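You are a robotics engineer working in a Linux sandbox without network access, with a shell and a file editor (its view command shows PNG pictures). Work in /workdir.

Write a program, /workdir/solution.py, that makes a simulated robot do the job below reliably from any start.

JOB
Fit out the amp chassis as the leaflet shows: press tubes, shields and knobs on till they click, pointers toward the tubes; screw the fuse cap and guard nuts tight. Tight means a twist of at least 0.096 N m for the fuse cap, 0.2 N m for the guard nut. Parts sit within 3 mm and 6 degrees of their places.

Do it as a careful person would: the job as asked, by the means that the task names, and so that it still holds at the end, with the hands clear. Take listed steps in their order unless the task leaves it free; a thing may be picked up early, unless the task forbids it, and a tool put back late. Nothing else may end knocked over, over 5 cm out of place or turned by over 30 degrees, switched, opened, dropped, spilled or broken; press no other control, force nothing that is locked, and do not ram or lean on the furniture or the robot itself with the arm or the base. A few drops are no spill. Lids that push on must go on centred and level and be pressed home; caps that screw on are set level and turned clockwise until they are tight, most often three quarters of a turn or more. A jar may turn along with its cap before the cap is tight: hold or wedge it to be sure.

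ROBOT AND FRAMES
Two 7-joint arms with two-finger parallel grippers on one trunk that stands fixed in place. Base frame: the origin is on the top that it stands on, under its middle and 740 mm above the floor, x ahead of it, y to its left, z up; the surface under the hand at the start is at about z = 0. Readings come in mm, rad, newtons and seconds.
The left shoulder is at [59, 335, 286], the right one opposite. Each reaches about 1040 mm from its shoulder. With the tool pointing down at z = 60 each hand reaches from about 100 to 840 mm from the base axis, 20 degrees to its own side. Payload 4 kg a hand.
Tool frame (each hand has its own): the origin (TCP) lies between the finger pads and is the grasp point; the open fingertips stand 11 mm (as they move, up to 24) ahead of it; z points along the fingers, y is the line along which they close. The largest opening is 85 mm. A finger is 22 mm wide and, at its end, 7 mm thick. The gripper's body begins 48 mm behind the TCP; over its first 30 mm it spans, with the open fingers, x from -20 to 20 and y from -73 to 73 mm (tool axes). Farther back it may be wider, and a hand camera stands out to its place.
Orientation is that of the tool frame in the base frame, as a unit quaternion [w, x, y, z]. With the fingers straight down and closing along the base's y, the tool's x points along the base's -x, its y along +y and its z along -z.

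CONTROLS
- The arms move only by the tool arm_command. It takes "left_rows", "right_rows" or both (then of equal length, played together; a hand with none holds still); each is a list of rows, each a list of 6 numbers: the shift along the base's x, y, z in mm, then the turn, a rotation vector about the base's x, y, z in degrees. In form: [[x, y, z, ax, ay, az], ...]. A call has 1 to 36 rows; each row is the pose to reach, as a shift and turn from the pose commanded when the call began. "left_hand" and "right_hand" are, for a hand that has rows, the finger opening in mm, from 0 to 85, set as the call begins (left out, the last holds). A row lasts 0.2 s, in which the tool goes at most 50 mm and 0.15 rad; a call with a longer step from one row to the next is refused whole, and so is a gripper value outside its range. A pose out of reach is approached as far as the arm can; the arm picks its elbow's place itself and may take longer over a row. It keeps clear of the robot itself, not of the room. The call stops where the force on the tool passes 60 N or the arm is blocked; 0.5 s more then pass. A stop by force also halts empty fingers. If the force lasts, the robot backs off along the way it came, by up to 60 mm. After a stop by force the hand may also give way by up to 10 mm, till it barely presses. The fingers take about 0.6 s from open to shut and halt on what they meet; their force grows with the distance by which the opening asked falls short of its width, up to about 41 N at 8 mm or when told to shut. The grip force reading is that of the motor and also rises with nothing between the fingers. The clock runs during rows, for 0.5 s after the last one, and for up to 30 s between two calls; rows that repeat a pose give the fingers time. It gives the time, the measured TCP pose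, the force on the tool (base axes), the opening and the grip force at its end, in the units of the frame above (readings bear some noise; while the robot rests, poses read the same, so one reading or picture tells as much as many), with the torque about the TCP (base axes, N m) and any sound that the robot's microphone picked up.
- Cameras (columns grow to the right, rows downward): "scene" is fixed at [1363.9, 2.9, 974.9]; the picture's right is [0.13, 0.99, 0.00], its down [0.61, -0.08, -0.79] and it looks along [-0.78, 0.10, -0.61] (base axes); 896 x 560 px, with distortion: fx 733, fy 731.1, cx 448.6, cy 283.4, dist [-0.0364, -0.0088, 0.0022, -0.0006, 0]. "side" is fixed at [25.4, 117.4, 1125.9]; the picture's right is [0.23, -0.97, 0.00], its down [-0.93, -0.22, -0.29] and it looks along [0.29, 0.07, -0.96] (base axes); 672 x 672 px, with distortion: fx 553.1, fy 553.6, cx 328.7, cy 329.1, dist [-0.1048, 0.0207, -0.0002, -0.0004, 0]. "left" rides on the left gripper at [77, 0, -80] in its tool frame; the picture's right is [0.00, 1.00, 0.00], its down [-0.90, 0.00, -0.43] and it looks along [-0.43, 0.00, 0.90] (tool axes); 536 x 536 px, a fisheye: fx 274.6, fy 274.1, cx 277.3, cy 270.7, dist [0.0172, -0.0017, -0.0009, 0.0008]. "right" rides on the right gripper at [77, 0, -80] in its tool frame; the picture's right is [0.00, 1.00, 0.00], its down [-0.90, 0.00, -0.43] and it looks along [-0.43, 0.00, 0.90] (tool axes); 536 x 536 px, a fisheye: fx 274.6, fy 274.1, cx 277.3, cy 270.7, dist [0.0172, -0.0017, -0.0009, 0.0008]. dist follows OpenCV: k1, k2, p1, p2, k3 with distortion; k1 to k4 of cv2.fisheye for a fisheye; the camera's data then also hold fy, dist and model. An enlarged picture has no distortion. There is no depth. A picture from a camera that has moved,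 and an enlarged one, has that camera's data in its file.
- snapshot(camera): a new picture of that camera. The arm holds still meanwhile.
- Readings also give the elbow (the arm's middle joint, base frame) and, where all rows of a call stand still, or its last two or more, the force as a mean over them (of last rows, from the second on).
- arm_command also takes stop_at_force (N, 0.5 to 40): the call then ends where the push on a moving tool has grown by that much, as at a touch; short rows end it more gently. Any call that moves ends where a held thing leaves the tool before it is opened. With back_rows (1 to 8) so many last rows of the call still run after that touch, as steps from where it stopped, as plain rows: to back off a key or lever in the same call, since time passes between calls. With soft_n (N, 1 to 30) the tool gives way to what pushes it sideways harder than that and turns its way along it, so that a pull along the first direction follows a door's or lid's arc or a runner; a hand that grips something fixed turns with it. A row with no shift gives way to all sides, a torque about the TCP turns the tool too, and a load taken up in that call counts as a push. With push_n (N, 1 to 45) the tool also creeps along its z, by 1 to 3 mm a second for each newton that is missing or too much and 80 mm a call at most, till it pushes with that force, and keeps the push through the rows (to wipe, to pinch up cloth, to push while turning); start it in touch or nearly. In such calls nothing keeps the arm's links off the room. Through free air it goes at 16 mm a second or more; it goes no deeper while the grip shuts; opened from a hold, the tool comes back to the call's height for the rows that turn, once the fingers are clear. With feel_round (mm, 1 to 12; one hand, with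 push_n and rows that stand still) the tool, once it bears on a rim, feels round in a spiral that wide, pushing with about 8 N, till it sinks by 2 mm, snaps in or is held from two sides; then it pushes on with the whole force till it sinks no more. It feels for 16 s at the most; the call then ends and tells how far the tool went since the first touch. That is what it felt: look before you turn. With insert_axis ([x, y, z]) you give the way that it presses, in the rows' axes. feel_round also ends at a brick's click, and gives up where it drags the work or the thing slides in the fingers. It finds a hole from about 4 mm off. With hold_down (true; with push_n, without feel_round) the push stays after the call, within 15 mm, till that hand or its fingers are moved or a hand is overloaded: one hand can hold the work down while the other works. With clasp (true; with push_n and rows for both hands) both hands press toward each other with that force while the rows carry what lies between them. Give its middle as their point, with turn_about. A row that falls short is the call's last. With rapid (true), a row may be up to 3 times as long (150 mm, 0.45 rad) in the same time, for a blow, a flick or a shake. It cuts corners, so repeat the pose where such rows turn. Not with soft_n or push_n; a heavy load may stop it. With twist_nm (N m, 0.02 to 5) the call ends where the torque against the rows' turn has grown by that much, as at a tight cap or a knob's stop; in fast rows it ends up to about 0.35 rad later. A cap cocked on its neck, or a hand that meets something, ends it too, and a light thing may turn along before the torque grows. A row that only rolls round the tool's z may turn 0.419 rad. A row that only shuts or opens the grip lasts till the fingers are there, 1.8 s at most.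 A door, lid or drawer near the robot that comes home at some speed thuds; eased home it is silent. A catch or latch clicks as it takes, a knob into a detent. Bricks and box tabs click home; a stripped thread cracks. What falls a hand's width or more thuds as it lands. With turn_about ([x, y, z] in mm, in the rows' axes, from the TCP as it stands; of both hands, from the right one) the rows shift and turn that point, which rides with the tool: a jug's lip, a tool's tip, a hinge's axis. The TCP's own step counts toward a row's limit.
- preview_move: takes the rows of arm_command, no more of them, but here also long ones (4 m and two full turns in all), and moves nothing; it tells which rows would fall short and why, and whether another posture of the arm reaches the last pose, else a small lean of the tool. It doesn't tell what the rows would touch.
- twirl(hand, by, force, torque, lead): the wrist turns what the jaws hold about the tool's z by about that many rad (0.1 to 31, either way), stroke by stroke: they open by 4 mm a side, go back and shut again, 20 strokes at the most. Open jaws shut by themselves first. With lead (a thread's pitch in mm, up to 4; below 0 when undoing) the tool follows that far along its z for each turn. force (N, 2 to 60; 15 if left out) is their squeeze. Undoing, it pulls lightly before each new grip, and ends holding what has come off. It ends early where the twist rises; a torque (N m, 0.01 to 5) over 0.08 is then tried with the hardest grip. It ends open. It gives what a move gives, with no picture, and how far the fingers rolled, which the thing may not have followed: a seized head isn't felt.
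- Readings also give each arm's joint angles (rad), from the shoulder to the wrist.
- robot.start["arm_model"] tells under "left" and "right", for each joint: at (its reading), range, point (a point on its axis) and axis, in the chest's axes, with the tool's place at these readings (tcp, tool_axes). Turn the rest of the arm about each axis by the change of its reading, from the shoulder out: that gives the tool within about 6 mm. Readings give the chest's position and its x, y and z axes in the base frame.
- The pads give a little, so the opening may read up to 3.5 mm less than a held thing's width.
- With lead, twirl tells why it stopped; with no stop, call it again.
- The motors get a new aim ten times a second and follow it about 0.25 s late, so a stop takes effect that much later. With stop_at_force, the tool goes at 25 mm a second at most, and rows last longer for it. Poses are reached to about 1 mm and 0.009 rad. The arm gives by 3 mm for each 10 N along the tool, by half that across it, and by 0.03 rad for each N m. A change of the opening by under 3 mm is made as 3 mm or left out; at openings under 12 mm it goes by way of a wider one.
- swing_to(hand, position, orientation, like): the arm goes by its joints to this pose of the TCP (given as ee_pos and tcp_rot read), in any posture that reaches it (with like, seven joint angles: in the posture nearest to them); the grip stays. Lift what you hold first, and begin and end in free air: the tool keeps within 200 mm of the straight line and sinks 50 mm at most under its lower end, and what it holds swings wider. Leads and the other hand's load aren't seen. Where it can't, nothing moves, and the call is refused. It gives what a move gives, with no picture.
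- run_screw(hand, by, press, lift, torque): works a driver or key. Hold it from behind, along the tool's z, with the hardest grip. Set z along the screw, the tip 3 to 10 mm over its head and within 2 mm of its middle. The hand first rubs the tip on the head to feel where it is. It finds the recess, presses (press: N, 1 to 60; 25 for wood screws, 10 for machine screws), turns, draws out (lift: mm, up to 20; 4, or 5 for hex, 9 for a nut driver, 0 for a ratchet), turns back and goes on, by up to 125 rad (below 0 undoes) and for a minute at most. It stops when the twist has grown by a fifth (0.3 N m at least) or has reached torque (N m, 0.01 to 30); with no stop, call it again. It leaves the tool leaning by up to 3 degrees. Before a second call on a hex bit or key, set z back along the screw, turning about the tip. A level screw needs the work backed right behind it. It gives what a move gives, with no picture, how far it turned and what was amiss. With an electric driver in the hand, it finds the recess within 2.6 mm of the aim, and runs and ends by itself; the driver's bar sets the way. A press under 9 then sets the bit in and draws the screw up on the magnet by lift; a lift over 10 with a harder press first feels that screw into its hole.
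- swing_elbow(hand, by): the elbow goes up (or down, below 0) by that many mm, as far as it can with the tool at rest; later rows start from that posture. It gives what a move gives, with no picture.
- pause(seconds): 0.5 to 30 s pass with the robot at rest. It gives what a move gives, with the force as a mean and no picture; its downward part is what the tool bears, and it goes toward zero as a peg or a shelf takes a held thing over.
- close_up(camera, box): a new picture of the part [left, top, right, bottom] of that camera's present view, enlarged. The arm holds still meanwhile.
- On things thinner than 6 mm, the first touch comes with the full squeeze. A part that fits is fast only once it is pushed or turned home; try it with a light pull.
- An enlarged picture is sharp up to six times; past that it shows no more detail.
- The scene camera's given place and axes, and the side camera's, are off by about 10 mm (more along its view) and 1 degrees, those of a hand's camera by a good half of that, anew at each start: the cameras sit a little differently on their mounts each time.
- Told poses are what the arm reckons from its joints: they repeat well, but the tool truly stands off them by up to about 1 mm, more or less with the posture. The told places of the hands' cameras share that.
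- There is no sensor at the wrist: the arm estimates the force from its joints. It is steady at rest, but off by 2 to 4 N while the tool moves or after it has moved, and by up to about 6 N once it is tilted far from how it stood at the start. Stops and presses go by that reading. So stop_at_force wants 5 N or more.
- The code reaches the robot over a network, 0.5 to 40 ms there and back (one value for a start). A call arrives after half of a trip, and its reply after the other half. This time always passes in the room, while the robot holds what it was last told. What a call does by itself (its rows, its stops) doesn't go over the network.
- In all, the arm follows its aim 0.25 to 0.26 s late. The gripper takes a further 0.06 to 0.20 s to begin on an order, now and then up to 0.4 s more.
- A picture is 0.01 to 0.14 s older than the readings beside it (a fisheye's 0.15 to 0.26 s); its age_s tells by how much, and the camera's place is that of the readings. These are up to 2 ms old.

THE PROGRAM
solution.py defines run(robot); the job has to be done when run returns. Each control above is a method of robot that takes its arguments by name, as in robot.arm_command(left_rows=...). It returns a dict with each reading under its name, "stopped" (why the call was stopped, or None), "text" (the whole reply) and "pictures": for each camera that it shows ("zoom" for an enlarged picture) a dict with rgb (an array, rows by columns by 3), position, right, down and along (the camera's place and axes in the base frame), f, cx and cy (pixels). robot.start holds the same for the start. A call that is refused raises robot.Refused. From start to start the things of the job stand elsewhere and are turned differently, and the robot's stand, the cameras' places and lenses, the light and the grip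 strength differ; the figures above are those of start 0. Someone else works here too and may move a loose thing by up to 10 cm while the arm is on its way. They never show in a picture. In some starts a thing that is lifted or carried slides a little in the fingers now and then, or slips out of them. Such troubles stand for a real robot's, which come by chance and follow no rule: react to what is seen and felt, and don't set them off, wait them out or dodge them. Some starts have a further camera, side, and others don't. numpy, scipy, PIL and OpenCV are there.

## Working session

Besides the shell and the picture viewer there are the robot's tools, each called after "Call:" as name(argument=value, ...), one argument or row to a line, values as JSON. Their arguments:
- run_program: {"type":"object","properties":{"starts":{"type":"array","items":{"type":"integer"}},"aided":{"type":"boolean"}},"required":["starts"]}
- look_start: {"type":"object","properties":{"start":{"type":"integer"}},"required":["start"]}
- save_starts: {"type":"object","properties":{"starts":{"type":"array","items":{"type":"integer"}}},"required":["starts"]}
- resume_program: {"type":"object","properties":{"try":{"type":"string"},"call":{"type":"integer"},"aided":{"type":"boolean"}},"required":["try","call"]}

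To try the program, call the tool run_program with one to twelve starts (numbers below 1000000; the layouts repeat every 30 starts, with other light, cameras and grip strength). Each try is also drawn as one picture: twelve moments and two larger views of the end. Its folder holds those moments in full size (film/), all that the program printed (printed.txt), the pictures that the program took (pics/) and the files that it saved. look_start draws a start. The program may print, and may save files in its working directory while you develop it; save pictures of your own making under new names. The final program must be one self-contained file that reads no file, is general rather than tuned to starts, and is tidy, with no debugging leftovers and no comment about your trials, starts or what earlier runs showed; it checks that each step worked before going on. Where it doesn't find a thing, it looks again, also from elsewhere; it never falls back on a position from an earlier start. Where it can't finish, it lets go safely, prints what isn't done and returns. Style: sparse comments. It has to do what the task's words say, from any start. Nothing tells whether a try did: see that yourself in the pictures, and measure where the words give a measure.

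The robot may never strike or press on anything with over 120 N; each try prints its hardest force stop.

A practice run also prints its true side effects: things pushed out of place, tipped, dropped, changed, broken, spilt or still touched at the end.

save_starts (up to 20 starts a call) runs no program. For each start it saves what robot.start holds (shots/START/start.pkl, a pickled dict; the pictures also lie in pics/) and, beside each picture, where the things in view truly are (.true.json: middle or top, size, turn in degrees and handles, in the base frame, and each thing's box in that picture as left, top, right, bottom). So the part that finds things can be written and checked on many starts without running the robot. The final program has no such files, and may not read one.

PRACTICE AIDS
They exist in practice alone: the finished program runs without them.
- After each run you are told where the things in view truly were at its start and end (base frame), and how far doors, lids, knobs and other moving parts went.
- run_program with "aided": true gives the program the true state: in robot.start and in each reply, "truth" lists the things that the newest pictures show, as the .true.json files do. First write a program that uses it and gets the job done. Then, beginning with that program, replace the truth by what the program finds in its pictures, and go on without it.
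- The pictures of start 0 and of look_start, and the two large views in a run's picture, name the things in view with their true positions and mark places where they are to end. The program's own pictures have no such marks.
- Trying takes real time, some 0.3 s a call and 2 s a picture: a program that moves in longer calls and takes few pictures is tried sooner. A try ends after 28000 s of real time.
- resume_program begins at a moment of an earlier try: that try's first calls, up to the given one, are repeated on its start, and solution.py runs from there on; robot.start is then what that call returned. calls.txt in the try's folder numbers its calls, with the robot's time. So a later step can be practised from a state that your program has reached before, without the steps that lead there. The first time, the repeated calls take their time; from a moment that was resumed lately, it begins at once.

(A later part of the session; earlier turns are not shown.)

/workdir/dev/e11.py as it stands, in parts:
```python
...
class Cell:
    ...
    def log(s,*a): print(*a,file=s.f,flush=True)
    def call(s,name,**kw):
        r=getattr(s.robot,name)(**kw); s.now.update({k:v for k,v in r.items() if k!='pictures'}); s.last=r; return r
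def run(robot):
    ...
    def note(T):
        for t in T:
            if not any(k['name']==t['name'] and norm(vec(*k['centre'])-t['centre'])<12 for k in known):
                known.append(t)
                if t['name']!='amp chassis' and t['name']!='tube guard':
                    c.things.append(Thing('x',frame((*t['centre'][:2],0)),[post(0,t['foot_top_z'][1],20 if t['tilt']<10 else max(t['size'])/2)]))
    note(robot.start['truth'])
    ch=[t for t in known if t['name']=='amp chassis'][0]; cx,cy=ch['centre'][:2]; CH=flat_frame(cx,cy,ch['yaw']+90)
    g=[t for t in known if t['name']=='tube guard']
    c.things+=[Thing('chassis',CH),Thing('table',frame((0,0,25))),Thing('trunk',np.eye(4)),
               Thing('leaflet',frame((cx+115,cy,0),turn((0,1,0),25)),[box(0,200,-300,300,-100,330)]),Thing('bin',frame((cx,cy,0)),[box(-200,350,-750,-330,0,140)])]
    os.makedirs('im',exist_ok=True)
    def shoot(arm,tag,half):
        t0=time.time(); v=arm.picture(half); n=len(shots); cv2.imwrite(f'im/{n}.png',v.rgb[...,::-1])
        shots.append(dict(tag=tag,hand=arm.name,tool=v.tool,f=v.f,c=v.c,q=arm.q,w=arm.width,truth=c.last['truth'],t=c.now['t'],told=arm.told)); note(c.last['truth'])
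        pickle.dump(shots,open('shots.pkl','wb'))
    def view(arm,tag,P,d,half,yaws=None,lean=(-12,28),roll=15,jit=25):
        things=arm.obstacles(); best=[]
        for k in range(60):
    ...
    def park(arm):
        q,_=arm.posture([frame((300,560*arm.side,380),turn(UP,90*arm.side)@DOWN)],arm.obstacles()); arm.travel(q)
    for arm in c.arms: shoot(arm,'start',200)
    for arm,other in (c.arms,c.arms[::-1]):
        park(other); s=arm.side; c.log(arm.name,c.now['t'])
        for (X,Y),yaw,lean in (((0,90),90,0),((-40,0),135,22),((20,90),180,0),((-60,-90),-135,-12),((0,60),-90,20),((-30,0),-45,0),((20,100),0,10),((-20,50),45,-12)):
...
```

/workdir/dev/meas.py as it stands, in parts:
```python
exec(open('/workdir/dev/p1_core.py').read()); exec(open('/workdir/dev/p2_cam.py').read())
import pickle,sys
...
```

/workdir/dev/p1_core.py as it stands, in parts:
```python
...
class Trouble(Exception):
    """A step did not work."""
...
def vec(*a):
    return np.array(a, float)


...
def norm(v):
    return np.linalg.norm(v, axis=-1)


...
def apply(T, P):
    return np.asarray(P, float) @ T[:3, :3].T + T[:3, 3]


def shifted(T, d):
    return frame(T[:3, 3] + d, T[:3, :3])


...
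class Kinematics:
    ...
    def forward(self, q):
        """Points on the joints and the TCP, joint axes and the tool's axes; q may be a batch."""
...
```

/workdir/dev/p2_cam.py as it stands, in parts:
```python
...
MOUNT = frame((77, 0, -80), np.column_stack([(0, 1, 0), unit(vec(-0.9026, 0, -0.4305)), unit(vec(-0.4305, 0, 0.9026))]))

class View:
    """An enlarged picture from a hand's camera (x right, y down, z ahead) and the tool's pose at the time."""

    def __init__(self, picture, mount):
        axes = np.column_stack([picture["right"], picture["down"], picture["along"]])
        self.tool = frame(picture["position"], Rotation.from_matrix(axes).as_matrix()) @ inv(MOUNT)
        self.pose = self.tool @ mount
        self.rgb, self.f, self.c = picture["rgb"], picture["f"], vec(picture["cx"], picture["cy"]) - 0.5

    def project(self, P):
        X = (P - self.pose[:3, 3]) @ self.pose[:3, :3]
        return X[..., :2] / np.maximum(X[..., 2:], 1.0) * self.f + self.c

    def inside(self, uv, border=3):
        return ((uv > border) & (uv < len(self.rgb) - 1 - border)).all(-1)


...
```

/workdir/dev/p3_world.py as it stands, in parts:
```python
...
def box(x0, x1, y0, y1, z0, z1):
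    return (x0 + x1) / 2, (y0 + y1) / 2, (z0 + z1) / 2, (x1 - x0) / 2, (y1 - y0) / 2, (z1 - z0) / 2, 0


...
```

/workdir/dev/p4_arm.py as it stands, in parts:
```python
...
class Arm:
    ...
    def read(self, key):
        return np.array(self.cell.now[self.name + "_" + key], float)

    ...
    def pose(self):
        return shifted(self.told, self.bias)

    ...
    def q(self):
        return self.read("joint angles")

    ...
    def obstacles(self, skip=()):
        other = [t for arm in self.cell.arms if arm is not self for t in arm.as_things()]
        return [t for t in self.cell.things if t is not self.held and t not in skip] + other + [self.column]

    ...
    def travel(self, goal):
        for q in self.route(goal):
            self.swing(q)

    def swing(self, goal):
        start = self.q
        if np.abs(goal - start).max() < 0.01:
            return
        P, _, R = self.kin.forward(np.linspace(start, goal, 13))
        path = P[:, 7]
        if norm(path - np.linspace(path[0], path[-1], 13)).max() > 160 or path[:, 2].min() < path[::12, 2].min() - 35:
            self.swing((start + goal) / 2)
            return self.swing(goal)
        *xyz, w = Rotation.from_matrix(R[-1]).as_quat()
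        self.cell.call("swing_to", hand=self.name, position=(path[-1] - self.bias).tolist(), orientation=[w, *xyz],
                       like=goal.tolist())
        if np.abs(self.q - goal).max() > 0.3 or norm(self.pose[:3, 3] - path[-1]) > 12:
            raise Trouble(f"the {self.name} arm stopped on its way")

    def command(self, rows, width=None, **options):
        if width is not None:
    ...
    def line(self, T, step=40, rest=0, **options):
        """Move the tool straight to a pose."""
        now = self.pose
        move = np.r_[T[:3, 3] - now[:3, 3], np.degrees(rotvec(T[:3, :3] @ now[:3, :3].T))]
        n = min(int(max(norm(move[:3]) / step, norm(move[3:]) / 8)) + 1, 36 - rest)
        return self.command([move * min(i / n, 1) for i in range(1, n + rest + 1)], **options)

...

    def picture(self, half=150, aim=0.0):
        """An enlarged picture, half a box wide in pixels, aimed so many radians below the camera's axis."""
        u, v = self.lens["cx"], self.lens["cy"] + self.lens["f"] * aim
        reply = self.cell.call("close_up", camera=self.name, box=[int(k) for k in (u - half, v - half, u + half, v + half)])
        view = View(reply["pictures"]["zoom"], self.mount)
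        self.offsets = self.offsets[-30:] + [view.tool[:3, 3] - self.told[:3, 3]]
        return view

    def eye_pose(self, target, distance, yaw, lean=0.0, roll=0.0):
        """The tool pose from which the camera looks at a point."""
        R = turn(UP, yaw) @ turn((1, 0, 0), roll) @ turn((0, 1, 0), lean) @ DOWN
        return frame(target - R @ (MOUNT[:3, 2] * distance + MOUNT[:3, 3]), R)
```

View /workdir/view/m1.png

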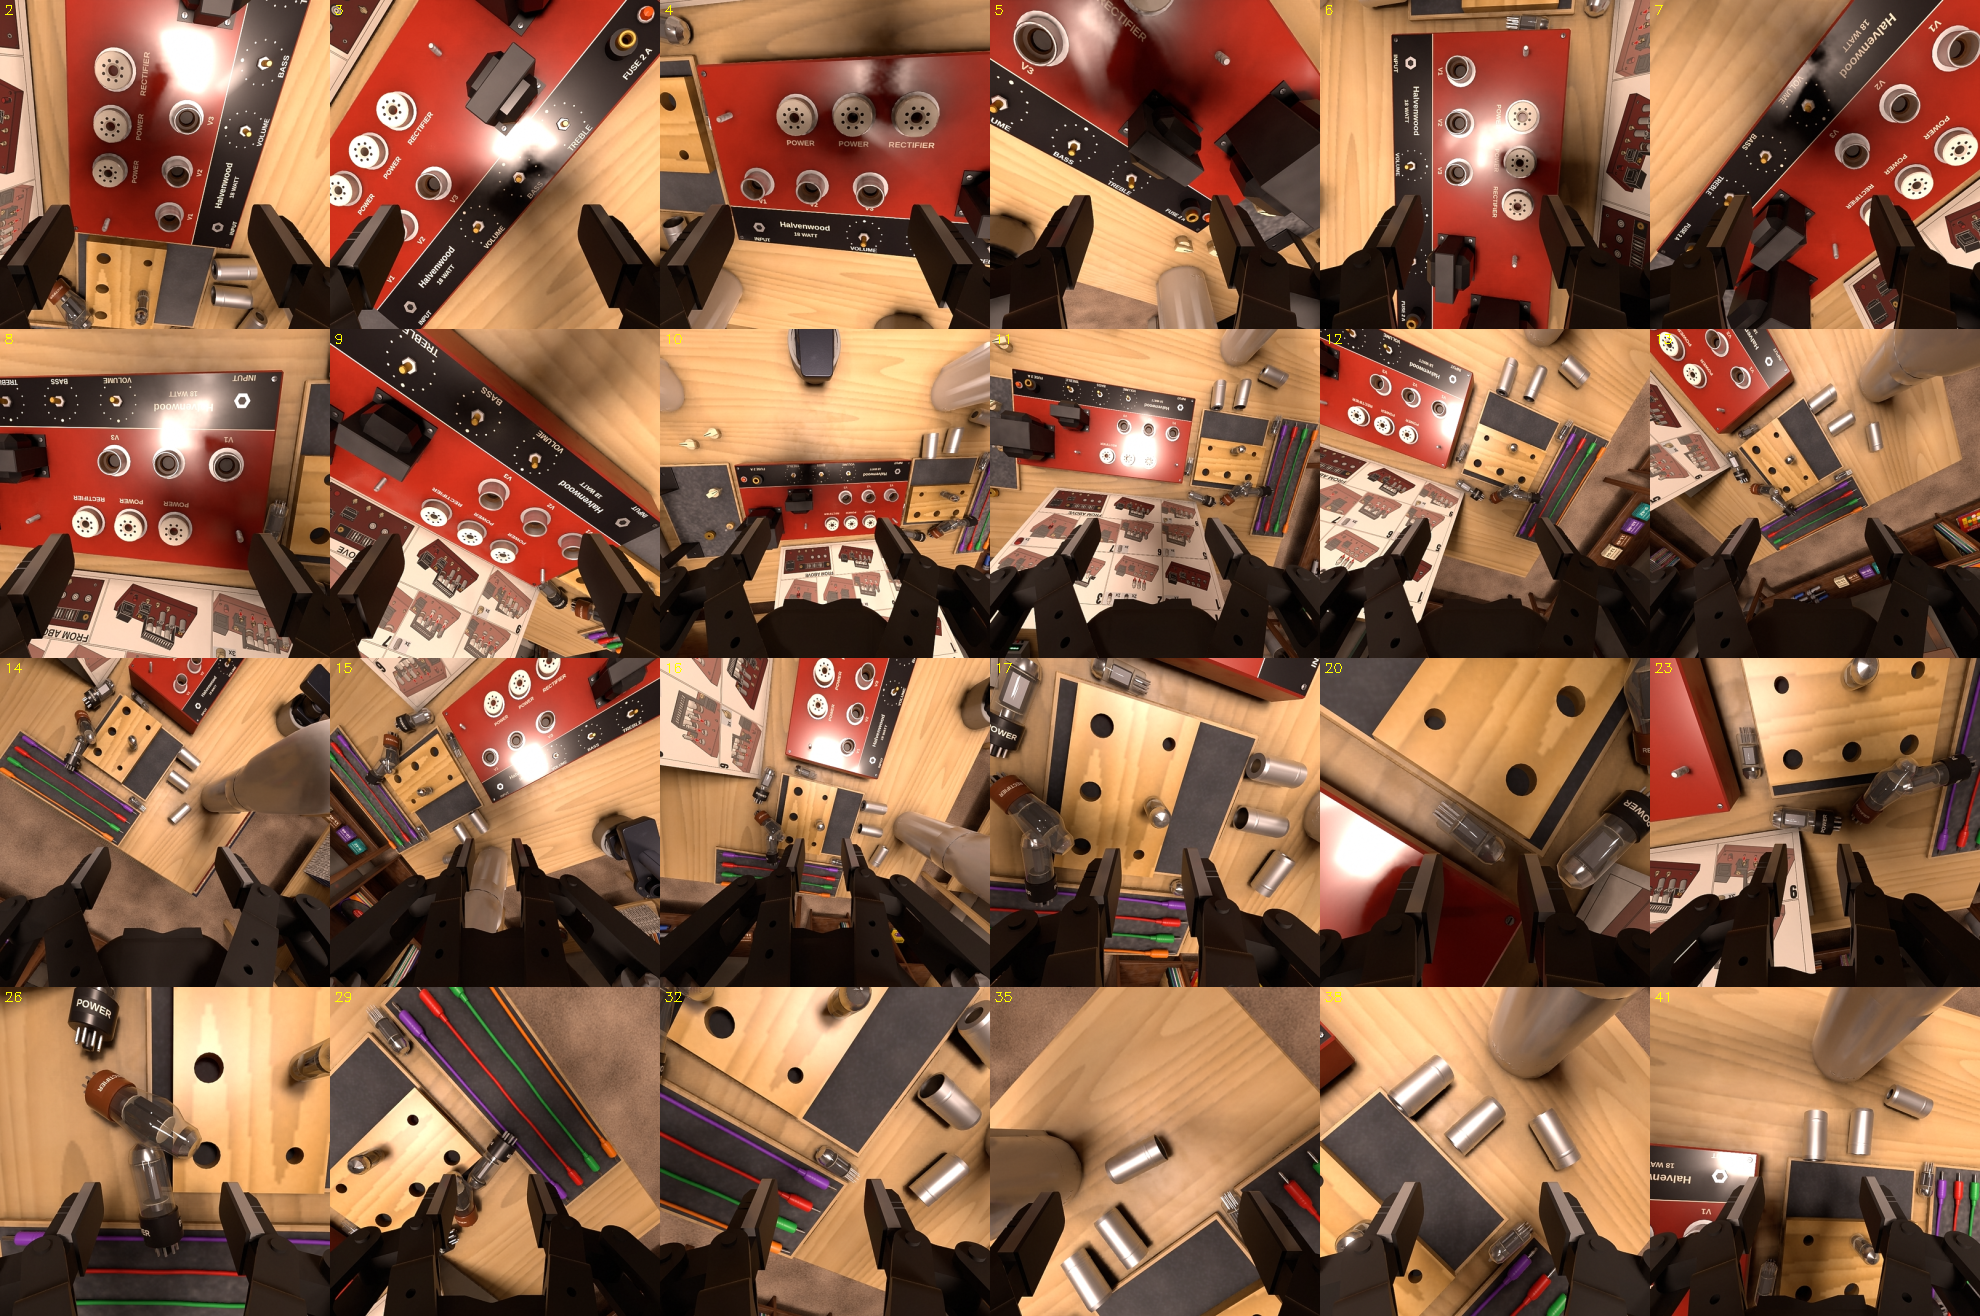

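```bash
cd /workdir; python3 - <<'EOF'
import re
p=open('dev/p4_arm.py').read()
p=p.replace("def picture(self, half=150, aim=0.0):","def picture(self, half=130, aim=AIM):")
p=p.replace("R @ (MOUNT[:3, 2] * distance + MOUNT[:3, 3])","R @ apply(MOUNT, distance * vec(0, np.sin(AIM), np.cos(AIM)))")
p=p.replace('''        self.cell.call("swing_to", hand=self.name, position=(path[-1] - self.bias).tolist(), orientation=[w, *xyz],
                       like=goal.tolist())
''','''        try:
            self.cell.call("swing_to", hand=self.name, position=(path[-1] - self.bias).tolist(),
                           orientation=[w, *xyz], like=goal.tolist())
        except self.cell.robot.Refused:
            raise Trouble(f"the {self.name} arm cannot swing there") from None
''')
open('dev/p4_arm.py','w').write(p)
p=open('dev/p2_cam.py').read()
p=p.replace("\n\n\nclass View","\nAIM = -0.14\n\n\nclass View")
open('dev/p2_cam.py','w').write(p)
p=open('dev/e11.py').read()
p=p.replace('''        r=getattr(s.robot,name)(**kw);''','''        h=kw.get('hand'); q0=s.now.get(f'{h}_joint angles')
        try: r=getattr(s.robot,name)(**kw)
        except s.robot.Refused as e: s.log('REFUSED',name,np.round(q0,2),np.round(kw.get('like',0),2),[a.q.round(2) for a in s.arms]); raise
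        if name=='swing_to' and np.abs(np.array(r[h+'_joint angles'])-kw['like']).max()>.1: s.log('OFF',h,np.round(q0,2),np.round(kw['like'],2),r[h+'_joint angles'],r['stopped'])
        pass;''')
p=p.replace("note(c.last['truth'])\n","note(c.last['truth'])\n        if tag in('survey','pointer knob') and arm.name=='right' or tag=='chassis' and n%2:\n            r=c.call('snapshot',camera=arm.name); shots[-1]['snap']=dict({k:v for k,v in r['pictures'][arm.name].items() if k!='rgb'},truth=r['truth']); note(r['truth'])\n")
p=p.replace("shoot(arm,tag,half)\n    def park","shoot(arm,tag,half-15)\n    def park")
p=p.replace("arm.obstacles()); arm.travel(q)\n","arm.obstacles())\n        try: arm.travel(q)\n        except Trouble as e: c.log('park',e,arm.q); arm.line(shifted(arm.pose,vec(-50,0,120))); arm.travel(q)\n")
p=p.replace("[box(0,200,-300,300,-100,330)]","[box(0,200,-270,290,-100,330)]").replace("[box(-200,350,-750,-330,0,140)]","[box(-200,350,-750,-350,0,135)]").replace("d+k*1.5","d+k*2.5")
open('dev/e11.py','w').write(p)
EOF
cat dev/p1_core.py dev/p2_cam.py dev/p3_world.py dev/p4_arm.py dev/e11.py > solution.py; rm -rf runs/011_*/pics/*zoom* runs/011_*/film
```

```text
(no output)
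```

Call:
run_program(
  starts=[102,103,104,105,106,107,108,109,110,124],
  aided=true,
)

```text
start 102: the program ran to its end; ended at 427 s after 285 calls; force stops 0; side effects: none; picture: runs/012_start102/film.png
truly, at the start (base frame, mm): amp chassis middle [335.0, 118.0, 66.0], turned -90.0 degrees; tube guard middle [365.0, -282.0, 66.0], turned 0.0 degrees; rectifier tube middle [463.0, 530.0, 18.0], turned 7.0 degrees; power tube middle [474.0, 405.0, 16.0], turned 4.0 degrees; power tube middle [392.0, 400.0, 57.0], turned -90.0 degrees; guard nut middle [500.0, -128.0, 15.0], turned -177.0 degrees; guard nut middle [420.0, -210.0, 15.0], turned -19.0 degrees; preamp tube middle [272.0, 575.0, 10.0], turned 90.0 degrees; preamp tube middle [325.0, 465.0, 47.0], turned -90.0 degrees; preamp tube middle [287.0, 379.0, 18.0], turned -177.0 degrees; tube shield middle [146.0, 573.0, 16.0], turned -142.0 degrees; tube shield middle [163.0, 474.0, 16.0], turned -77.0 degrees; tube shield middle [240.0, 347.0, 16.0], turned -83.0 degrees; fuse cap middle [346.0, -105.0, 12.0], turned 180.0 degrees; pointer knob middle [198.0, -174.0, 11.0], turned -35.0 degrees; pointer knob middle [258.0, -189.0, 19.0], turned -133.0 degrees
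truly, at the end (base frame, mm): amp chassis middle [335.0, 118.0, 66.0], turned -90.0 degrees; tube guard middle [365.0, -282.0, 66.0], turned 0.0 degrees; fuse middle [395.0, -155.0, 24.0], turned -90.0 degrees; rectifier tube middle [463.0, 530.0, 18.0], turned 7.0 degrees; power tube middle [474.0, 405.0, 16.0], turned 4.0 degrees; power tube middle [392.0, 400.0, 57.0], turned -90.0 degrees; guard nut middle [500.0, -128.0, 15.0], turned -177.0 degrees; guard nut middle [420.0, -210.0, 15.0], turned -19.0 degrees; preamp tube middle [272.0, 575.0, 10.0], turned 90.0 degrees; preamp tube middle [325.0, 465.0, 47.0], turned -90.0 degrees; preamp tube middle [287.0, 379.0, 18.0], turned -177.0 degrees; tube shield middle [146.0, 573.0, 16.0], turned -142.0 degrees; tube shield middle [163.0, 474.0, 16.0], turned -77.0 degrees; tube shield middle [240.0, 347.0, 16.0], turned -83.0 degrees; fuse cap middle [346.0, -105.0, 12.0], turned 180.0 degrees; pointer knob middle [198.0, -174.0, 11.0], turned -35.0 degrees

start 103: the program ran to its end; ended at 424 s after 273 calls; force stops 0; side effects: none; picture: runs/012_start103/film.png
truly, at the start (base frame, mm): amp chassis middle [279.0, -31.0, 66.0], turned -90.0 degrees; tube guard middle [420.0, -441.0, 63.0], turned -2.0 degrees; fuse middle [345.0, -305.0, 24.0], turned -90.0 degrees; rectifier tube middle [335.0, 316.0, 62.0], turned -89.0 degrees; power tube middle [369.0, 430.0, 16.0], turned 87.0 degrees; power tube middle [336.0, 251.0, 57.0], turned -89.0 degrees; guard nut middle [243.0, -431.0, 15.0], turned -169.0 degrees; guard nut middle [443.0, -305.0, 15.0], turned -42.0 degrees; preamp tube middle [213.0, 420.0, 18.0], turned -7.0 degrees; preamp tube middle [487.0, 310.0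, 10.0], turned 159.0 degrees; preamp tube middle [267.0, 193.0, 10.0], turned -83.0 degrees; tube shield middle [170.0, 370.0, 24.0], turned 63.0 degrees; tube shield middle [173.0, 305.0, 24.0], turned 72.0 degrees; tube shield middle [185.0, 244.0, 24.0], turned 31.0 degrees; fuse cap middle [379.0, -381.0, 20.0], turned 167.0 degrees; pointer knob middle [127.0, -269.0, 11.0], turned -112.0 degrees
truly, at the end (base frame, mm): amp chassis middle [279.0, -31.0, 66.0], turned -90.0 degrees; tube guard middle [420.0, -441.0, 63.0], turned -2.0 degrees; fuse middle [345.0, -305.0, 24.0], turned -90.0 degrees; rectifier tube middle [335.0, 316.0, 62.0], turned -89.0 degrees; power tube middle [369.0, 430.0, 16.0], turned 87.0 degrees; power tube middle [336.0, 251.0, 57.0], turned -89.0 degrees; guard nut middle [243.0, -431.0, 15.0], turned -169.0 degrees; guard nut middle [443.0, -305.0, 15.0], turned -42.0 degrees; preamp tube middle [213.0, 420.0, 18.0], turned -7.0 degrees; preamp tube middle [487.0, 310.0, 10.0], turned 159.0 degrees; preamp tube middle [267.0, 193.0, 10.0], turned -83.0 degrees; tube shield middle [170.0, 370.0, 24.0], turned 63.0 degrees; tube shield middle [173.0, 305.0, 24.0], turned 72.0 degrees; tube shield middle [185.0, 244.0, 24.0], turned 31.0 degrees; fuse cap middle [379.0, -381.0, 20.0], turned 167.0 degrees; pointer knob middle [127.0, -269.0, 11.0], turned -112.0 degrees

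start 104: the program ran to its end; ended at 396 s after 270 calls; force stops 0; side effects: none; picture: runs/012_start104/film.png
truly, at the start (base frame, mm): amp chassis middle [344.0, -71.0, 66.0], turned -90.0 degrees; tube guard middle [342.0, -477.0, 66.0], turned -3.0 degrees; fuse middle [395.0, -355.0, 24.0], turned -90.0 degrees; rectifier tube middle [392.0, 265.0, 62.0], turned -90.0 degrees; power tube middle [493.0, 375.0, 16.0], turned -101.0 degrees; power tube middle [472.0, 296.0, 16.0], turned 11.0 degrees; guard nut middle [460.0, -355.0, 15.0], turned -90.0 degrees; guard nut middle [521.0, -401.0, 8.0], turned 162.0 degrees; preamp tube middle [325.0, 330.0, 47.0], turned -90.0 degrees; preamp tube middle [325.0, 265.0, 47.0], turned -90.0 degrees; preamp tube middle [494.0, 208.0, 10.0], turned -174.0 degrees; tube shield middle [276.0, 290.0, 24.0], turned 5.0 degrees; tube shield middle [159.0, 216.0, 16.0], turned -162.0 degrees; tube shield middle [255.0, 187.0, 24.0], turned -104.0 degrees; fuse cap middle [432.0, -394.0, 20.0], turned 84.0 degrees; pointer knob middle [264.0, -329.0, 19.0], turned 19.0 degrees
truly, at the end (base frame, mm): amp chassis middle [344.0, -71.0, 66.0], turned -90.0 degrees; tube guard middle [342.0, -477.0, 66.0], turned -3.0 degrees; fuse middle [395.0, -355.0, 24.0], turned -90.0 degrees; rectifier tube middle [392.0, 265.0, 62.0], turned -90.0 degrees; power tube middle [493.0, 375.0, 16.0], turned -101.0 degrees; power tube middle [472.0, 296.0, 16.0], turned 11.0 degrees; guard nut middle [460.0, -355.0, 15.0], turned -90.0 degrees; guard nut middle [521.0, -401.0, 8.0], turned 162.0 degrees; preamp tube middle [325.0, 330.0, 47.0], turned -90.0 degrees; preamp tube middle [325.0, 265.0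, 47.0], turned -90.0 degrees; preamp tube middle [494.0, 208.0, 10.0], turned -174.0 degrees; tube shield middle [276.0, 290.0, 24.0], turned 5.0 degrees; tube shield middle [159.0, 216.0, 16.0], turned -162.0 degrees; tube shield middle [255.0, 187.0, 24.0], turned -104.0 degrees; fuse cap middle [432.0, -394.0, 20.0], turned 84.0 degrees; pointer knob middle [264.0, -329.0, 19.0], turned 19.0 degrees

start 105: the program ran to its end; ended at 365 s after 264 calls; force stops 0; side effects: none; picture: runs/012_start105/film.png
truly, at the start (base frame, mm): amp chassis middle [271.0, 14.0, 66.0], turned -93.0 degrees; tube guard middle [405.0, -392.0, 63.0], turned -2.0 degrees; fuse middle [345.0, -255.0, 24.0], turned -90.0 degrees; rectifier tube middle [489.0, 419.0, 17.0], turned -169.0 degrees; power tube middle [406.0, 480.0, 16.0], turned 68.0 degrees; power tube middle [340.0, 298.0, 57.0], turned -91.0 degrees; guard nut middle [351.0, -326.0, 15.0], turned -93.0 degrees; guard nut middle [431.0, -331.0, 15.0], turned -143.0 degrees; preamp tube middle [413.0, 265.0, 10.0], turned 158.0 degrees; preamp tube middle [279.0, 483.0, 10.0], turned 91.0 degrees; preamp tube middle [200.0, 478.0, 10.0], turned -89.0 degrees; tube shield middle [95.0, 448.0, 16.0], turned -119.0 degrees; tube shield middle [180.0, 382.0, 24.0], turned 2.0 degrees; tube shield middle [191.0, 284.0, 24.0], turned -51.0 degrees; fuse cap middle [447.0, -278.0, 20.0], turned -91.0 degrees; pointer knob middle [183.0, -238.0, 19.0], turned 159.0 degrees
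truly, at the end (base frame, mm): amp chassis middle [271.0, 14.0, 66.0], turned -93.0 degrees; tube guard middle [405.0, -392.0, 63.0], turned -2.0 degrees; fuse middle [345.0, -255.0, 24.0], turned -90.0 degrees; rectifier tube middle [489.0, 419.0, 17.0], turned -169.0 degrees; power tube middle [406.0, 480.0, 16.0], turned 68.0 degrees; power tube middle [340.0, 298.0, 57.0], turned -91.0 degrees; guard nut middle [351.0, -326.0, 15.0], turned -93.0 degrees; guard nut middle [431.0, -331.0, 15.0], turned -143.0 degrees; preamp tube middle [413.0, 265.0, 10.0], turned 158.0 degrees; preamp tube middle [279.0, 483.0, 10.0], turned 91.0 degrees; preamp tube middle [200.0, 478.0, 10.0], turned -89.0 degrees; tube shield middle [95.0, 448.0, 16.0], turned -119.0 degrees; tube shield middle [180.0, 382.0, 24.0], turned 2.0 degrees; tube shield middle [191.0, 284.0, 24.0], turned -51.0 degrees; fuse cap middle [447.0, -278.0, 20.0], turned -91.0 degrees; pointer knob middle [183.0, -238.0, 19.0], turned 159.0 degrees

start 106: the program ran to its end; ended at 382 s after 271 calls; force stops 0; side effects: none; picture: runs/012_start106/film.png
truly, at the start (base frame, mm): amp chassis middle [325.0, 120.0, 66.0], turned -90.0 degrees; tube guard middle [365.0, -282.0, 66.0], turned 0.0 degrees; fuse middle [395.0, -155.0, 24.0], turned -90.0 degrees; rectifier tube middle [392.0, 465.0, 62.0], turned -90.0 degrees; power tube middle [477.0, 549.0, 16.0], turned 1.0 degrees; power tube middle [392.0, 400.0, 57.0], turned -90.0 degrees; guard nut middle [340.0, -116.0, 10.0], turned 117.0 degrees; guard nut middle [449.0, -206.0, 15.0], turned -7.0 degrees; preamp tube middle [345.0, 582.0, 10.0], turned 94.0 degrees; preamp tube middle [319.0, 342.0,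 10.0], turned -91.0 degrees; preamp tube middle [495.0, 468.0, 10.0], turned -163.0 degrees; tube shield middle [82.0, 565.0, 16.0], turned -167.0 degrees; tube shield middle [151.0, 457.0, 16.0], turned 32.0 degrees; tube shield middle [255.0, 400.0, 39.0], turned -90.0 degrees; fuse cap middle [506.0, -146.0, 20.0], turned -74.0 degrees; pointer knob middle [181.0, -188.0, 11.0], turned 0.0 degrees
truly, at the end (base frame, mm): amp chassis middle [325.0, 120.0, 66.0], turned -90.0 degrees; tube guard middle [365.0, -282.0, 66.0], turned 0.0 degrees; fuse middle [395.0, -155.0, 24.0], turned -90.0 degrees; rectifier tube middle [392.0, 465.0, 62.0], turned -90.0 degrees; power tube middle [477.0, 549.0, 16.0], turned 1.0 degrees; power tube middle [392.0, 400.0, 57.0], turned -90.0 degrees; guard nut middle [340.0, -116.0, 10.0], turned 117.0 degrees; guard nut middle [449.0, -206.0, 15.0], turned -7.0 degrees; preamp tube middle [345.0, 582.0, 10.0], turned 94.0 degrees; preamp tube middle [319.0, 342.0, 10.0], turned -91.0 degrees; preamp tube middle [495.0, 468.0, 10.0], turned -163.0 degrees; tube shield middle [82.0, 565.0, 16.0], turned -167.0 degrees; tube shield middle [151.0, 457.0, 16.0], turned 32.0 degrees; tube shield middle [255.0, 400.0, 39.0], turned -90.0 degrees; fuse cap middle [506.0, -146.0, 20.0], turned -74.0 degrees; pointer knob middle [181.0, -188.0, 11.0], turned 0.0 degrees

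start 107: the program ran to its end; ended at 455 s after 285 calls; force stops 0; side effects: none; picture: runs/012_start107/film.png
truly, at the start (base frame, mm): amp chassis middle [346.0, -80.0, 66.0], turned -95.0 degrees; tube guard middle [365.0, -482.0, 66.0], turned 0.0 degrees; fuse middle [395.0, -355.0, 24.0], turned -90.0 degrees; rectifier tube middle [394.0, 261.0, 62.0], turned -88.0 degrees; power tube middle [516.0, 360.0, 19.0], turned -179.0 degrees; power tube middle [396.0, 196.0, 57.0], turned -88.0 degrees; guard nut middle [428.0, -358.0, 15.0], turned 1.0 degrees; guard nut middle [523.0, -404.0, 12.0], turned 88.0 degrees; preamp tube middle [350.0, 371.0, 10.0], turned 93.0 degrees; preamp tube middle [520.0, 181.0, 10.0], turned -11.0 degrees; preamp tube middle [329.0, 194.0, 47.0], turned -88.0 degrees; tube shield middle [224.0, 354.0, 24.0], turned 159.0 degrees; tube shield middle [114.0, 220.0, 16.0], turned 138.0 degrees; tube shield middle [271.0, 213.0, 24.0], turned 5.0 degrees; fuse cap middle [517.0, -325.0, 16.0], turned 40.0 degrees; pointer knob middle [283.0, -418.0, 19.0], turned 128.0 degrees
truly, at the end (base frame, mm): amp chassis middle [346.0, -80.0, 66.0], turned -95.0 degrees; tube guard middle [365.0, -482.0, 66.0], turned 0.0 degrees; fuse middle [395.0, -355.0, 24.0], turned -90.0 degrees; rectifier tube middle [394.0, 261.0, 62.0], turned -88.0 degrees; power tube middle [516.0, 360.0, 19.0], turned -179.0 degrees; power tube middle [396.0, 196.0, 57.0], turned -88.0 degrees; guard nut middle [428.0, -358.0, 15.0], turned 1.0 degrees; guard nut middle [523.0, -404.0, 12.0], turned 88.0 degrees; preamp tube middle [350.0, 371.0, 10.0], turned 93.0 degrees; preamp tube middle [520.0, 181.0, 10.0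], turned -11.0 degrees; preamp tube middle [329.0, 194.0, 47.0], turned -88.0 degrees; tube shield middle [224.0, 354.0, 24.0], turned 159.0 degrees; tube shield middle [114.0, 220.0, 16.0], turned 138.0 degrees; tube shield middle [271.0, 213.0, 24.0], turned 5.0 degrees; fuse cap middle [517.0, -325.0, 16.0], turned 40.0 degrees; pointer knob middle [283.0, -418.0, 19.0], turned 128.0 degrees

start 108: the program ran to its end; ended at 421 s after 271 calls; force stops 0; side effects: none; picture: runs/012_start108/film.png
truly, at the start (base frame, mm): amp chassis middle [275.0, 70.0, 66.0], turned -90.0 degrees; tube guard middle [315.0, -332.0, 66.0], turned 0.0 degrees; fuse middle [345.0, -205.0, 24.0], turned -90.0 degrees; rectifier tube middle [417.0, 340.0, 17.0], turned -25.0 degrees; power tube middle [346.0, 411.0, 57.0], turned -167.0 degrees; power tube middle [345.0, 473.0, 57.0], turned -114.0 degrees; guard nut middle [378.0, -199.0, 15.0], turned 24.0 degrees; guard nut middle [410.0, -262.0, 15.0], turned -90.0 degrees; preamp tube middle [348.0, 525.0, 10.0], turned -91.0 degrees; preamp tube middle [245.0, 533.0, 10.0], turned 88.0 degrees; preamp tube middle [223.0, 292.0, 10.0], turned -94.0 degrees; tube shield middle [231.0, 444.0, 24.0], turned -6.0 degrees; tube shield middle [164.0, 431.0, 23.0], turned 163.0 degrees; tube shield middle [176.0, 374.0, 24.0], turned -16.0 degrees; fuse cap middle [345.0, -262.0, 20.0], turned -90.0 degrees; pointer knob middle [258.0, -156.0, 13.0], turned -167.0 degrees
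truly, at the end (base frame, mm): amp chassis middle [275.0, 70.0, 66.0], turned -90.0 degrees; tube guard middle [315.0, -332.0, 66.0], turned 0.0 degrees; fuse middle [345.0, -205.0, 24.0], turned -90.0 degrees; rectifier tube middle [417.0, 340.0, 17.0], turned -25.0 degrees; power tube middle [346.0, 411.0, 57.0], turned -167.0 degrees; power tube middle [345.0, 473.0, 57.0], turned -114.0 degrees; guard nut middle [378.0, -199.0, 15.0], turned 24.0 degrees; guard nut middle [410.0, -262.0, 15.0], turned -90.0 degrees; preamp tube middle [348.0, 525.0, 10.0], turned -91.0 degrees; preamp tube middle [245.0, 533.0, 10.0], turned 88.0 degrees; preamp tube middle [223.0, 292.0, 10.0], turned -94.0 degrees; tube shield middle [231.0, 444.0, 24.0], turned -6.0 degrees; tube shield middle [164.0, 431.0, 23.0], turned 163.0 degrees; tube shield middle [176.0, 374.0, 24.0], turned -16.0 degrees; fuse cap middle [345.0, -262.0, 20.0], turned -90.0 degrees; pointer knob middle [258.0, -156.0, 13.0], turned -167.0 degrees

start 109: the program ran to its end; ended at 443 s after 286 calls; force stops 0; side effects: none; picture: runs/012_start109/film.png
truly, at the start (base frame, mm): amp chassis middle [275.0, -30.0, 66.0], turned -90.0 degrees; tube guard middle [315.0, -432.0, 66.0], turned 0.0 degrees; fuse middle [345.0, -305.0, 24.0], turned -90.0 degrees; rectifier tube middle [342.0, 315.0, 62.0], turned -90.0 degrees; power tube middle [478.0, 323.0, 16.0], turned 177.0 degrees; power tube middle [380.0, 196.0, 16.0], turned -85.0 degrees; guard nut middle [450.0, -280.0, 15.0], turned 176.0 degrees; guard nut middle [299.0, -266.0, 9.0], turned -7.0 degrees; preamp tube middle [275.0, 380.0, 47.0], turned -90.0 degrees; preamp tube middle [278.0, 432.0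, 10.0], turned 89.0 degrees; preamp tube middle [275.0, 197.0, 10.0], turned -90.0 degrees; tube shield middle [181.0, 368.0, 24.0], turned 72.0 degrees; tube shield middle [221.0, 302.0, 24.0], turned -15.0 degrees; tube shield middle [130.0, 248.0, 16.0], turned -7.0 degrees; fuse cap middle [439.0, -343.0, 20.0], turned 120.0 degrees; pointer knob middle [184.0, -290.0, 19.0], turned -122.0 degrees
truly, at the end (base frame, mm): amp chassis middle [275.0, -30.0, 66.0], turned -90.0 degrees; tube guard middle [315.0, -432.0, 66.0], turned 0.0 degrees; fuse middle [345.0, -305.0, 24.0], turned -90.0 degrees; rectifier tube middle [342.0, 315.0, 62.0], turned -90.0 degrees; power tube middle [478.0, 323.0, 16.0], turned 177.0 degrees; power tube middle [380.0, 196.0, 16.0], turned -85.0 degrees; guard nut middle [450.0, -280.0, 15.0], turned 176.0 degrees; guard nut middle [299.0, -266.0, 9.0], turned -7.0 degrees; preamp tube middle [275.0, 380.0, 47.0], turned -90.0 degrees; preamp tube middle [278.0, 432.0, 10.0], turned 89.0 degrees; preamp tube middle [275.0, 197.0, 10.0], turned -90.0 degrees; tube shield middle [181.0, 368.0, 24.0], turned 72.0 degrees; tube shield middle [221.0, 302.0, 24.0], turned -15.0 degrees; tube shield middle [130.0, 248.0, 16.0], turned -7.0 degrees; fuse cap middle [439.0, -343.0, 20.0], turned 120.0 degrees; pointer knob middle [184.0, -290.0, 19.0], turned -122.0 degrees

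start 110: the program ran to its end; ended at 410 s after 266 calls; force stops 0; side effects: none; picture: runs/012_start110/film.png
truly, at the start (base frame, mm): amp chassis middle [340.0, -171.0, 66.0], turned -92.0 degrees; tube guard middle [365.0, -582.0, 66.0], turned 0.0 degrees; fuse middle [395.0, -455.0, 24.0], turned -90.0 degrees; rectifier tube middle [417.0, 315.0, 27.0], turned -178.0 degrees; power tube middle [338.0, 279.0, 16.0], turned -110.0 degrees; power tube middle [491.0, 103.0, 16.0], turned 8.0 degrees; guard nut middle [516.0, -520.0, 11.0], turned 163.0 degrees; guard nut middle [522.0, -445.0, 7.0], turned 158.0 degrees; preamp tube middle [493.0, 187.0, 10.0], turned -174.0 degrees; preamp tube middle [325.0, 165.0, 47.0], turned -90.0 degrees; preamp tube middle [325.0, 100.0, 47.0], turned -90.0 degrees; tube shield middle [78.0, 201.0, 16.0], turned 172.0 degrees; tube shield middle [112.0, 155.0, 16.0], turned 172.0 degrees; tube shield middle [188.0, 55.0, 16.0], turned -17.0 degrees; fuse cap middle [453.0, -511.0, 20.0], turned 20.0 degrees; pointer knob middle [206.0, -421.0, 13.0], turned 62.0 degrees
truly, at the end (base frame, mm): amp chassis middle [340.0, -171.0, 66.0], turned -92.0 degrees; tube guard middle [365.0, -582.0, 66.0], turned 0.0 degrees; fuse middle [395.0, -455.0, 24.0], turned -90.0 degrees; rectifier tube middle [417.0, 315.0, 27.0], turned -178.0 degrees; power tube middle [338.0, 279.0, 16.0], turned -110.0 degrees; power tube middle [491.0, 103.0, 16.0], turned 8.0 degrees; guard nut middle [516.0, -520.0, 11.0], turned 163.0 degrees; guard nut middle [522.0, -445.0, 7.0], turned 158.0 degrees; preamp tube middle [493.0, 187.0, 10.0], turned -174.0 degrees; preamp tube middle [325.0, 165.0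, 47.0], turned -90.0 degrees; preamp tube middle [325.0, 100.0, 47.0], turned -90.0 degrees; tube shield middle [78.0, 201.0, 16.0], turned 172.0 degrees; tube shield middle [112.0, 155.0, 16.0], turned 172.0 degrees; tube shield middle [188.0, 55.0, 16.0], turned -17.0 degrees; fuse cap middle [453.0, -511.0, 20.0], turned 20.0 degrees; pointer knob middle [206.0, -421.0, 13.0], turned 62.0 degrees

start 124: the program ran to its end; ended at 384 s after 277 calls; force stops 0; side effects: none; picture: runs/012_start124/film.png
truly, at the start (base frame, mm): amp chassis middle [325.0, -180.0, 66.0], turned -90.0 degrees; tube guard middle [365.0, -582.0, 66.0], turned 0.0 degrees; fuse middle [395.0, -455.0, 24.0], turned -90.0 degrees; rectifier tube middle [392.0, 165.0, 62.0], turned -90.0 degrees; power tube middle [392.0, 230.0, 57.0], turned -90.0 degrees; power tube middle [524.0, 99.0, 16.0], turned -168.0 degrees; guard nut middle [525.0, -451.0, 7.0], turned 139.0 degrees; guard nut middle [460.0, -512.0, 15.0], turned -90.0 degrees; preamp tube middle [385.0, 283.0, 10.0], turned 91.0 degrees; preamp tube middle [486.0, 267.0, 10.0], turned -160.0 degrees; preamp tube middle [461.0, 165.0, 10.0], turned -17.0 degrees; tube shield middle [42.0, 227.0, 16.0], turned -86.0 degrees; tube shield middle [109.0, 132.0, 16.0], turned 131.0 degrees; tube shield middle [220.0, 97.0, 24.0], turned 7.0 degrees; fuse cap middle [445.0, -435.0, 20.0], turned 67.0 degrees; pointer knob middle [232.0, -429.0, 19.0], turned 57.0 degrees
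truly, at the end (base frame, mm): amp chassis middle [325.0, -180.0, 66.0], turned -90.0 degrees; tube guard middle [365.0, -582.0, 66.0], turned 0.0 degrees; fuse middle [395.0, -455.0, 24.0], turned -90.0 degrees; rectifier tube middle [392.0, 165.0, 62.0], turned -90.0 degrees; power tube middle [392.0, 230.0, 57.0], turned -90.0 degrees; power tube middle [524.0, 99.0, 16.0], turned -168.0 degrees; guard nut middle [525.0, -451.0, 7.0], turned 139.0 degrees; guard nut middle [460.0, -512.0, 15.0], turned -90.0 degrees; preamp tube middle [385.0, 283.0, 10.0], turned 91.0 degrees; preamp tube middle [486.0, 267.0, 10.0], turned -160.0 degrees; preamp tube middle [461.0, 165.0, 10.0], turned -17.0 degrees; tube shield middle [42.0, 227.0, 16.0], turned -86.0 degrees; tube shield middle [109.0, 132.0, 16.0], turned 131.0 degrees; tube shield middle [220.0, 97.0, 24.0], turned 7.0 degrees; fuse cap middle [445.0, -435.0, 20.0], turned 67.0 degrees; pointer knob middle [232.0, -429.0, 19.0], turned 57.0 degrees
```

```bash
cd /workdir; for d in runs/012_*; do echo $d $(tr '\n' ';' < $d/log.txt | cut -c1-600); done;  rm -rf runs/012_*/pics/*zoom* runs/012_*/film; python3 - <<'EOF'
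import pickle
S=pickle.load(open('runs/012_start102/shots.pkl','rb'))
print([(len(s['snap']['truth']),sum('box' in t for t in s['snap']['truth']),sum('knob' in t['name'] for t in s['snap']['truth'])) for s in S if 'snap' in s])
EOF
```

```text
runs/012_start102 OFF right [ 0.83 0.38 0. 1.27 -0. 1.5 2.31] [-0.77 0.04 0. 1.58 -0. 1.52 2.34] [-0.665, 0.04, 0.108, 1.583, -0.005, 1.518, 2.342] None;left 4.8;OFF left [ 0.5 0.06 -0.09 2.04 0.12 1.02 0.87] [ 0.1 -0.05 0. 2.3 -0.5 0.86 1.06] [0.237, -0.054, 0.131, 2.295, -0.492, 0.859, 1.045] None;OFF left [-0.73 0.26 -0.01 1.57 0.01 1.45 2.57] [-0.99 0.01 0. 1.83 0.03 1.42 2.18] [-0.843, 0.0, 0.147, 1.84, 0.03, 1.417, 2.173] None;OFF left [-1.36 -0.36 0.04 2.06 -0.24 1.6 1.8 ] [-0.89 0.02 0. 1.81 -0.3 1.47 2.5 ] [-0.981, 0.014, -0.098, 1.815, -0.295
runs/012_start103 left 4.9;OFF left [-0.26 -0.1 -0. 1.86 0.04 1.45 2.57] [-1.38 0.02 0. 1.89 -0.09 1.57 2.51] [-0.956, 0.007, 0.428, 1.902, -0.087, 1.567, 2.519] None;trouble survey the left arm stopped on its way;OFF left [ 0.74 0.28 0.97 1.93 2.72 -0.95 -1. ] [ 1.06 0.09 1.23 1.81 2.97 -1.11 -0.11] [0.977, 0.073, 1.122, 1.813, 2.991, -1.101, -0.143] None;right 236.5;OFF right [ 0.04 0.25 -0.01 1.45 0.04 1.58 2.48] [-0.34 -0.03 0. 1.82 0.08 1.44 2.51] [-0.19, -0.03, 0.147, 1.824, 0.084, 1.447, 2.506] None;OFF right [-1.5 -0.09 0.06 1.72 -0.13 1.76 2.6 ] [-2.82 0.62 -2.7
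runs/012_start104 OFF right [ 0.34 0.46 -0.38 1.43 0.17 1.29 2.4 ] [-0.77 0.04 0. 1.58 -0. 1.52 2.34] [-0.646, 0.037, 0.127, 1.585, -0.005, 1.517, 2.342] None;left 3.6;OFF left [-0.07 0.23 0.38 1.73 1.34 0.26 2.03] [-0.77 0.04 0. 1.58 -0. 1.52 2.34] [-0.613, 0.04, 0.159, 1.585, -0.003, 1.517, 2.347] None;right 216.6;end 396.2 77;
runs/012_start105 OFF right [ 0.89 0.4 0.06 1.25 -0.02 1.49 2.31] [-0.77 0.04 0. 1.58 -0. 1.52 2.34] [-0.616, 0.04, 0.161, 1.583, -0.01, 1.518, 2.351] None;left 5.0;OFF left [-0.04 0.22 0.56 1.64 -0.12 1.31 -2.52] [1.08 0.01 0. 2.15 0.24 0.9 0.13] [0.939, 0.017, -0.14, 2.142, 0.244, 0.899, 0.119] None;OFF left [1.28 0.1 0.08 2. 0.22 1.04 1.28] [ 0.94 0.03 0. 1.8 -0.07 1.26 2.33] [1.059, 0.028, 0.129, 1.805, -0.072, 1.262, 2.34] None;OFF left [ 1. 0.71 1.09 2.06 2.67 -1.28 0.24] [ 1.5 0.38 0.91 2.28 2.95 -1. 1.19] [1.566, 0.417, 1.014, 2.278, 2.902, -1.012, 1.265]
runs/012_start106 OFF right [ 0.92 0.42 0.08 1.18 -0.04 1.54 2.3 ] [-0.77 0.04 0. 1.58 -0. 1.52 2.34] [-0.604, 0.04, 0.176, 1.581, -0.01, 1.522, 2.349] None;left 5.0;OFF left [-1.35 0.14 -1.23 1.86 0.38 1.13 2.84] [-0.62 0.16 -0.63 1.84 -1.16 -0.11 1.9 ] [-0.529, 0.148, -0.525, 1.84, -1.138, -0.084, 1.873] None;right 217.6;end 382.0 77;
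runs/012_start107 OFF right [ 0.59 0.27 -0.19 1.44 0.05 1.44 2.36] [-0.77 0.04 0. 1.58 -0. 1.52 2.34] [-0.627, 0.037, 0.154, 1.59, -0.005, 1.511, 2.353] None;left 4.3;OFF left [-0.36 -0.1 0.02 1.95 -0.05 1.45 1.27] [ 1.84 -0.23 0. 2.09 0.31 1.4 -1.39] [1.735, -0.232, -0.073, 2.086, 0.291, 1.388, -1.361] None;OFF left [ 1.92 0.49 1.7 1.75 2.92 -1.48 1.27] [ 1.48 0.48 1.28 1.78 2.93 -1.1 1.22] [1.532, 0.557, 1.421, 1.791, 2.817, -1.131, 1.337] None;OFF left [-0.3 0.34 0.3 1.65 1.3 0.24 2.28] [-0.77 0.04 0. 1.58 -0. 1.52 2.34] [-0.6, 0.037, 0.18, 1.59, -0.007
runs/012_start108 OFF right [ 0.9 0.47 0. 1.24 -0. 1.44 2.25] [-0.77 0.04 0. 1.58 -0. 1.52 2.34] [-0.641, 0.044, 0.134, 1.574, -0.005, 1.524, 2.347] None;left 6.3;OFF left [ 0.02 0.3 0.73 1.42 -0.2 1.5 -2.44] [0.76 0.05 0. 2.13 0.07 0.99 0.69] [0.607, 0.052, -0.164, 2.129, 0.084, 0.991, 0.67] None;right 237.2;OFF right [ 0.08 0.09 0.04 1.87 -0.08 1.18 -1.97] [ 0.63 0.03 0.09 2.24 -0.08 0.8 -2.53] [0.365, 0.035, -0.18, 2.236, -0.068, 0.803, -2.543] None;trouble pointer knob the right arm finds no free way;trouble pointer knob the right arm finds no free way;end 421.1 75;
runs/012_start109 OFF right [ 0.79 0.37 -0. 1.48 0. 1.3 2.34] [-0.77 0.04 0. 1.58 -0. 1.52 2.34] [-0.609, 0.037, 0.166, 1.585, -0.005, 1.518, 2.347] None;left 4.8;OFF left [-0.03 0.43 0.68 1.06 -0.27 1.73 -2.52] [1.11 0.06 0. 1.55 0.13 1.48 0.41] [0.981, 0.065, -0.131, 1.548, 0.147, 1.48, 0.401] None;OFF left [ 0.29 0.15 -0. 2.22 0.11 1. 1.24] [-0.1 -0. 0. 2.4 0.23 0.69 1.54] [0.058, -0.005, 0.157, 2.409, 0.229, 0.684, 1.534] None;right 246.5;end 443.1 77;
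runs/012_start110 left 4.7;OFF left [ 0.48 0.14 -0.02 2.28 1.3 0.13 -0.92] [ 1.62 -0. 0. 2.3 0.11 1.08 -0.89] [1.281, 0.01, -0.337, 2.283, 0.112, 1.08, -0.899] None;trouble tube shield the left arm stopped on its way;OFF left [ 1.28 0.01 -0.34 2.28 0.11 1.08 -0.9 ] [ 1.51 -0.02 0. 2.29 0.02 1.11 1.06] [1.189, -0.005, -0.321, 2.274, 0.021, 1.115, 1.058] None;trouble tube shield the left arm stopped on its way;OFF left [ 0.19 0.23 -0.06 1.76 0.05 1.26 2.43] [-0.77 0.04 0. 1.58 -0. 1.52 2.34] [-0.628, 0.04, 0.145, 1.585, -0.005, 1.52, 2.342] None;right 234.1;OFF right [-1.15
runs/012_start124 left 3.8;right 221.3;OFF right [ 0.5 0.34 -0.05 1.79 -0.13 1.13 1.19] [-0.2 -0.01 0. 2.36 -0.49 0.95 1.49] [-0.002, -0.016, 0.201, 2.367, -0.485, 0.949, 1.485] None;end 384.4 77;
[(16, 0, 2), (16, 0, 2), (16, 0, 2), (16, 0, 1), (16, 0, 1), (16, 0, 1), (16, 0, 1), (16, 0, 1), (16, 0, 1), (16, 0, 1), (16, 0, 1), (16, 0, 1), (16, 0, 1), (16, 0, 1), (16, 0, 1), (16, 0, 1), (16, 0, 1), (16, 0, 1), (16, 0, 1), (16, 0, 1), (16, 0, 1)]
```

```bash
cd /workdir; python3 - <<'EOF'
p=open('dev/p4_arm.py').read()
p=p.replace("if np.abs(self.q - goal).max() > 0.3 or norm(self.pose[:3, 3] - path[-1]) > 12:","if norm(self.kin.forward(self.q)[0][3] - P[-1, 3]) > 90 or norm(self.pose[:3, 3] - path[-1]) > 12:")
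open('dev/p4_arm.py','w').write(p)
p=open('dev/e11.py').read()
p=p.replace("if tag in('survey','pointer knob') and arm.name=='right' or tag=='chassis' and n%2:","if 0:").replace("kw['like']).max()>.1:","kw['like']).max()>.5:")
open('dev/e11.py','w').write(p)
EOF
cat dev/p1_core.py dev/p2_cam.py dev/p3_world.py dev/p4_arm.py dev/e11.py > solution.py; grep -h -v OFF runs/012_*/log.txt | grep -v '^left\|^right\|^end' | cut -c1-330
```

```text
trouble survey the left arm stopped on its way
trouble pointer knob the right arm finds no free way
trouble pointer knob the right arm finds no free way
trouble tube shield the left arm stopped on its way
trouble tube shield the left arm stopped on its way
```

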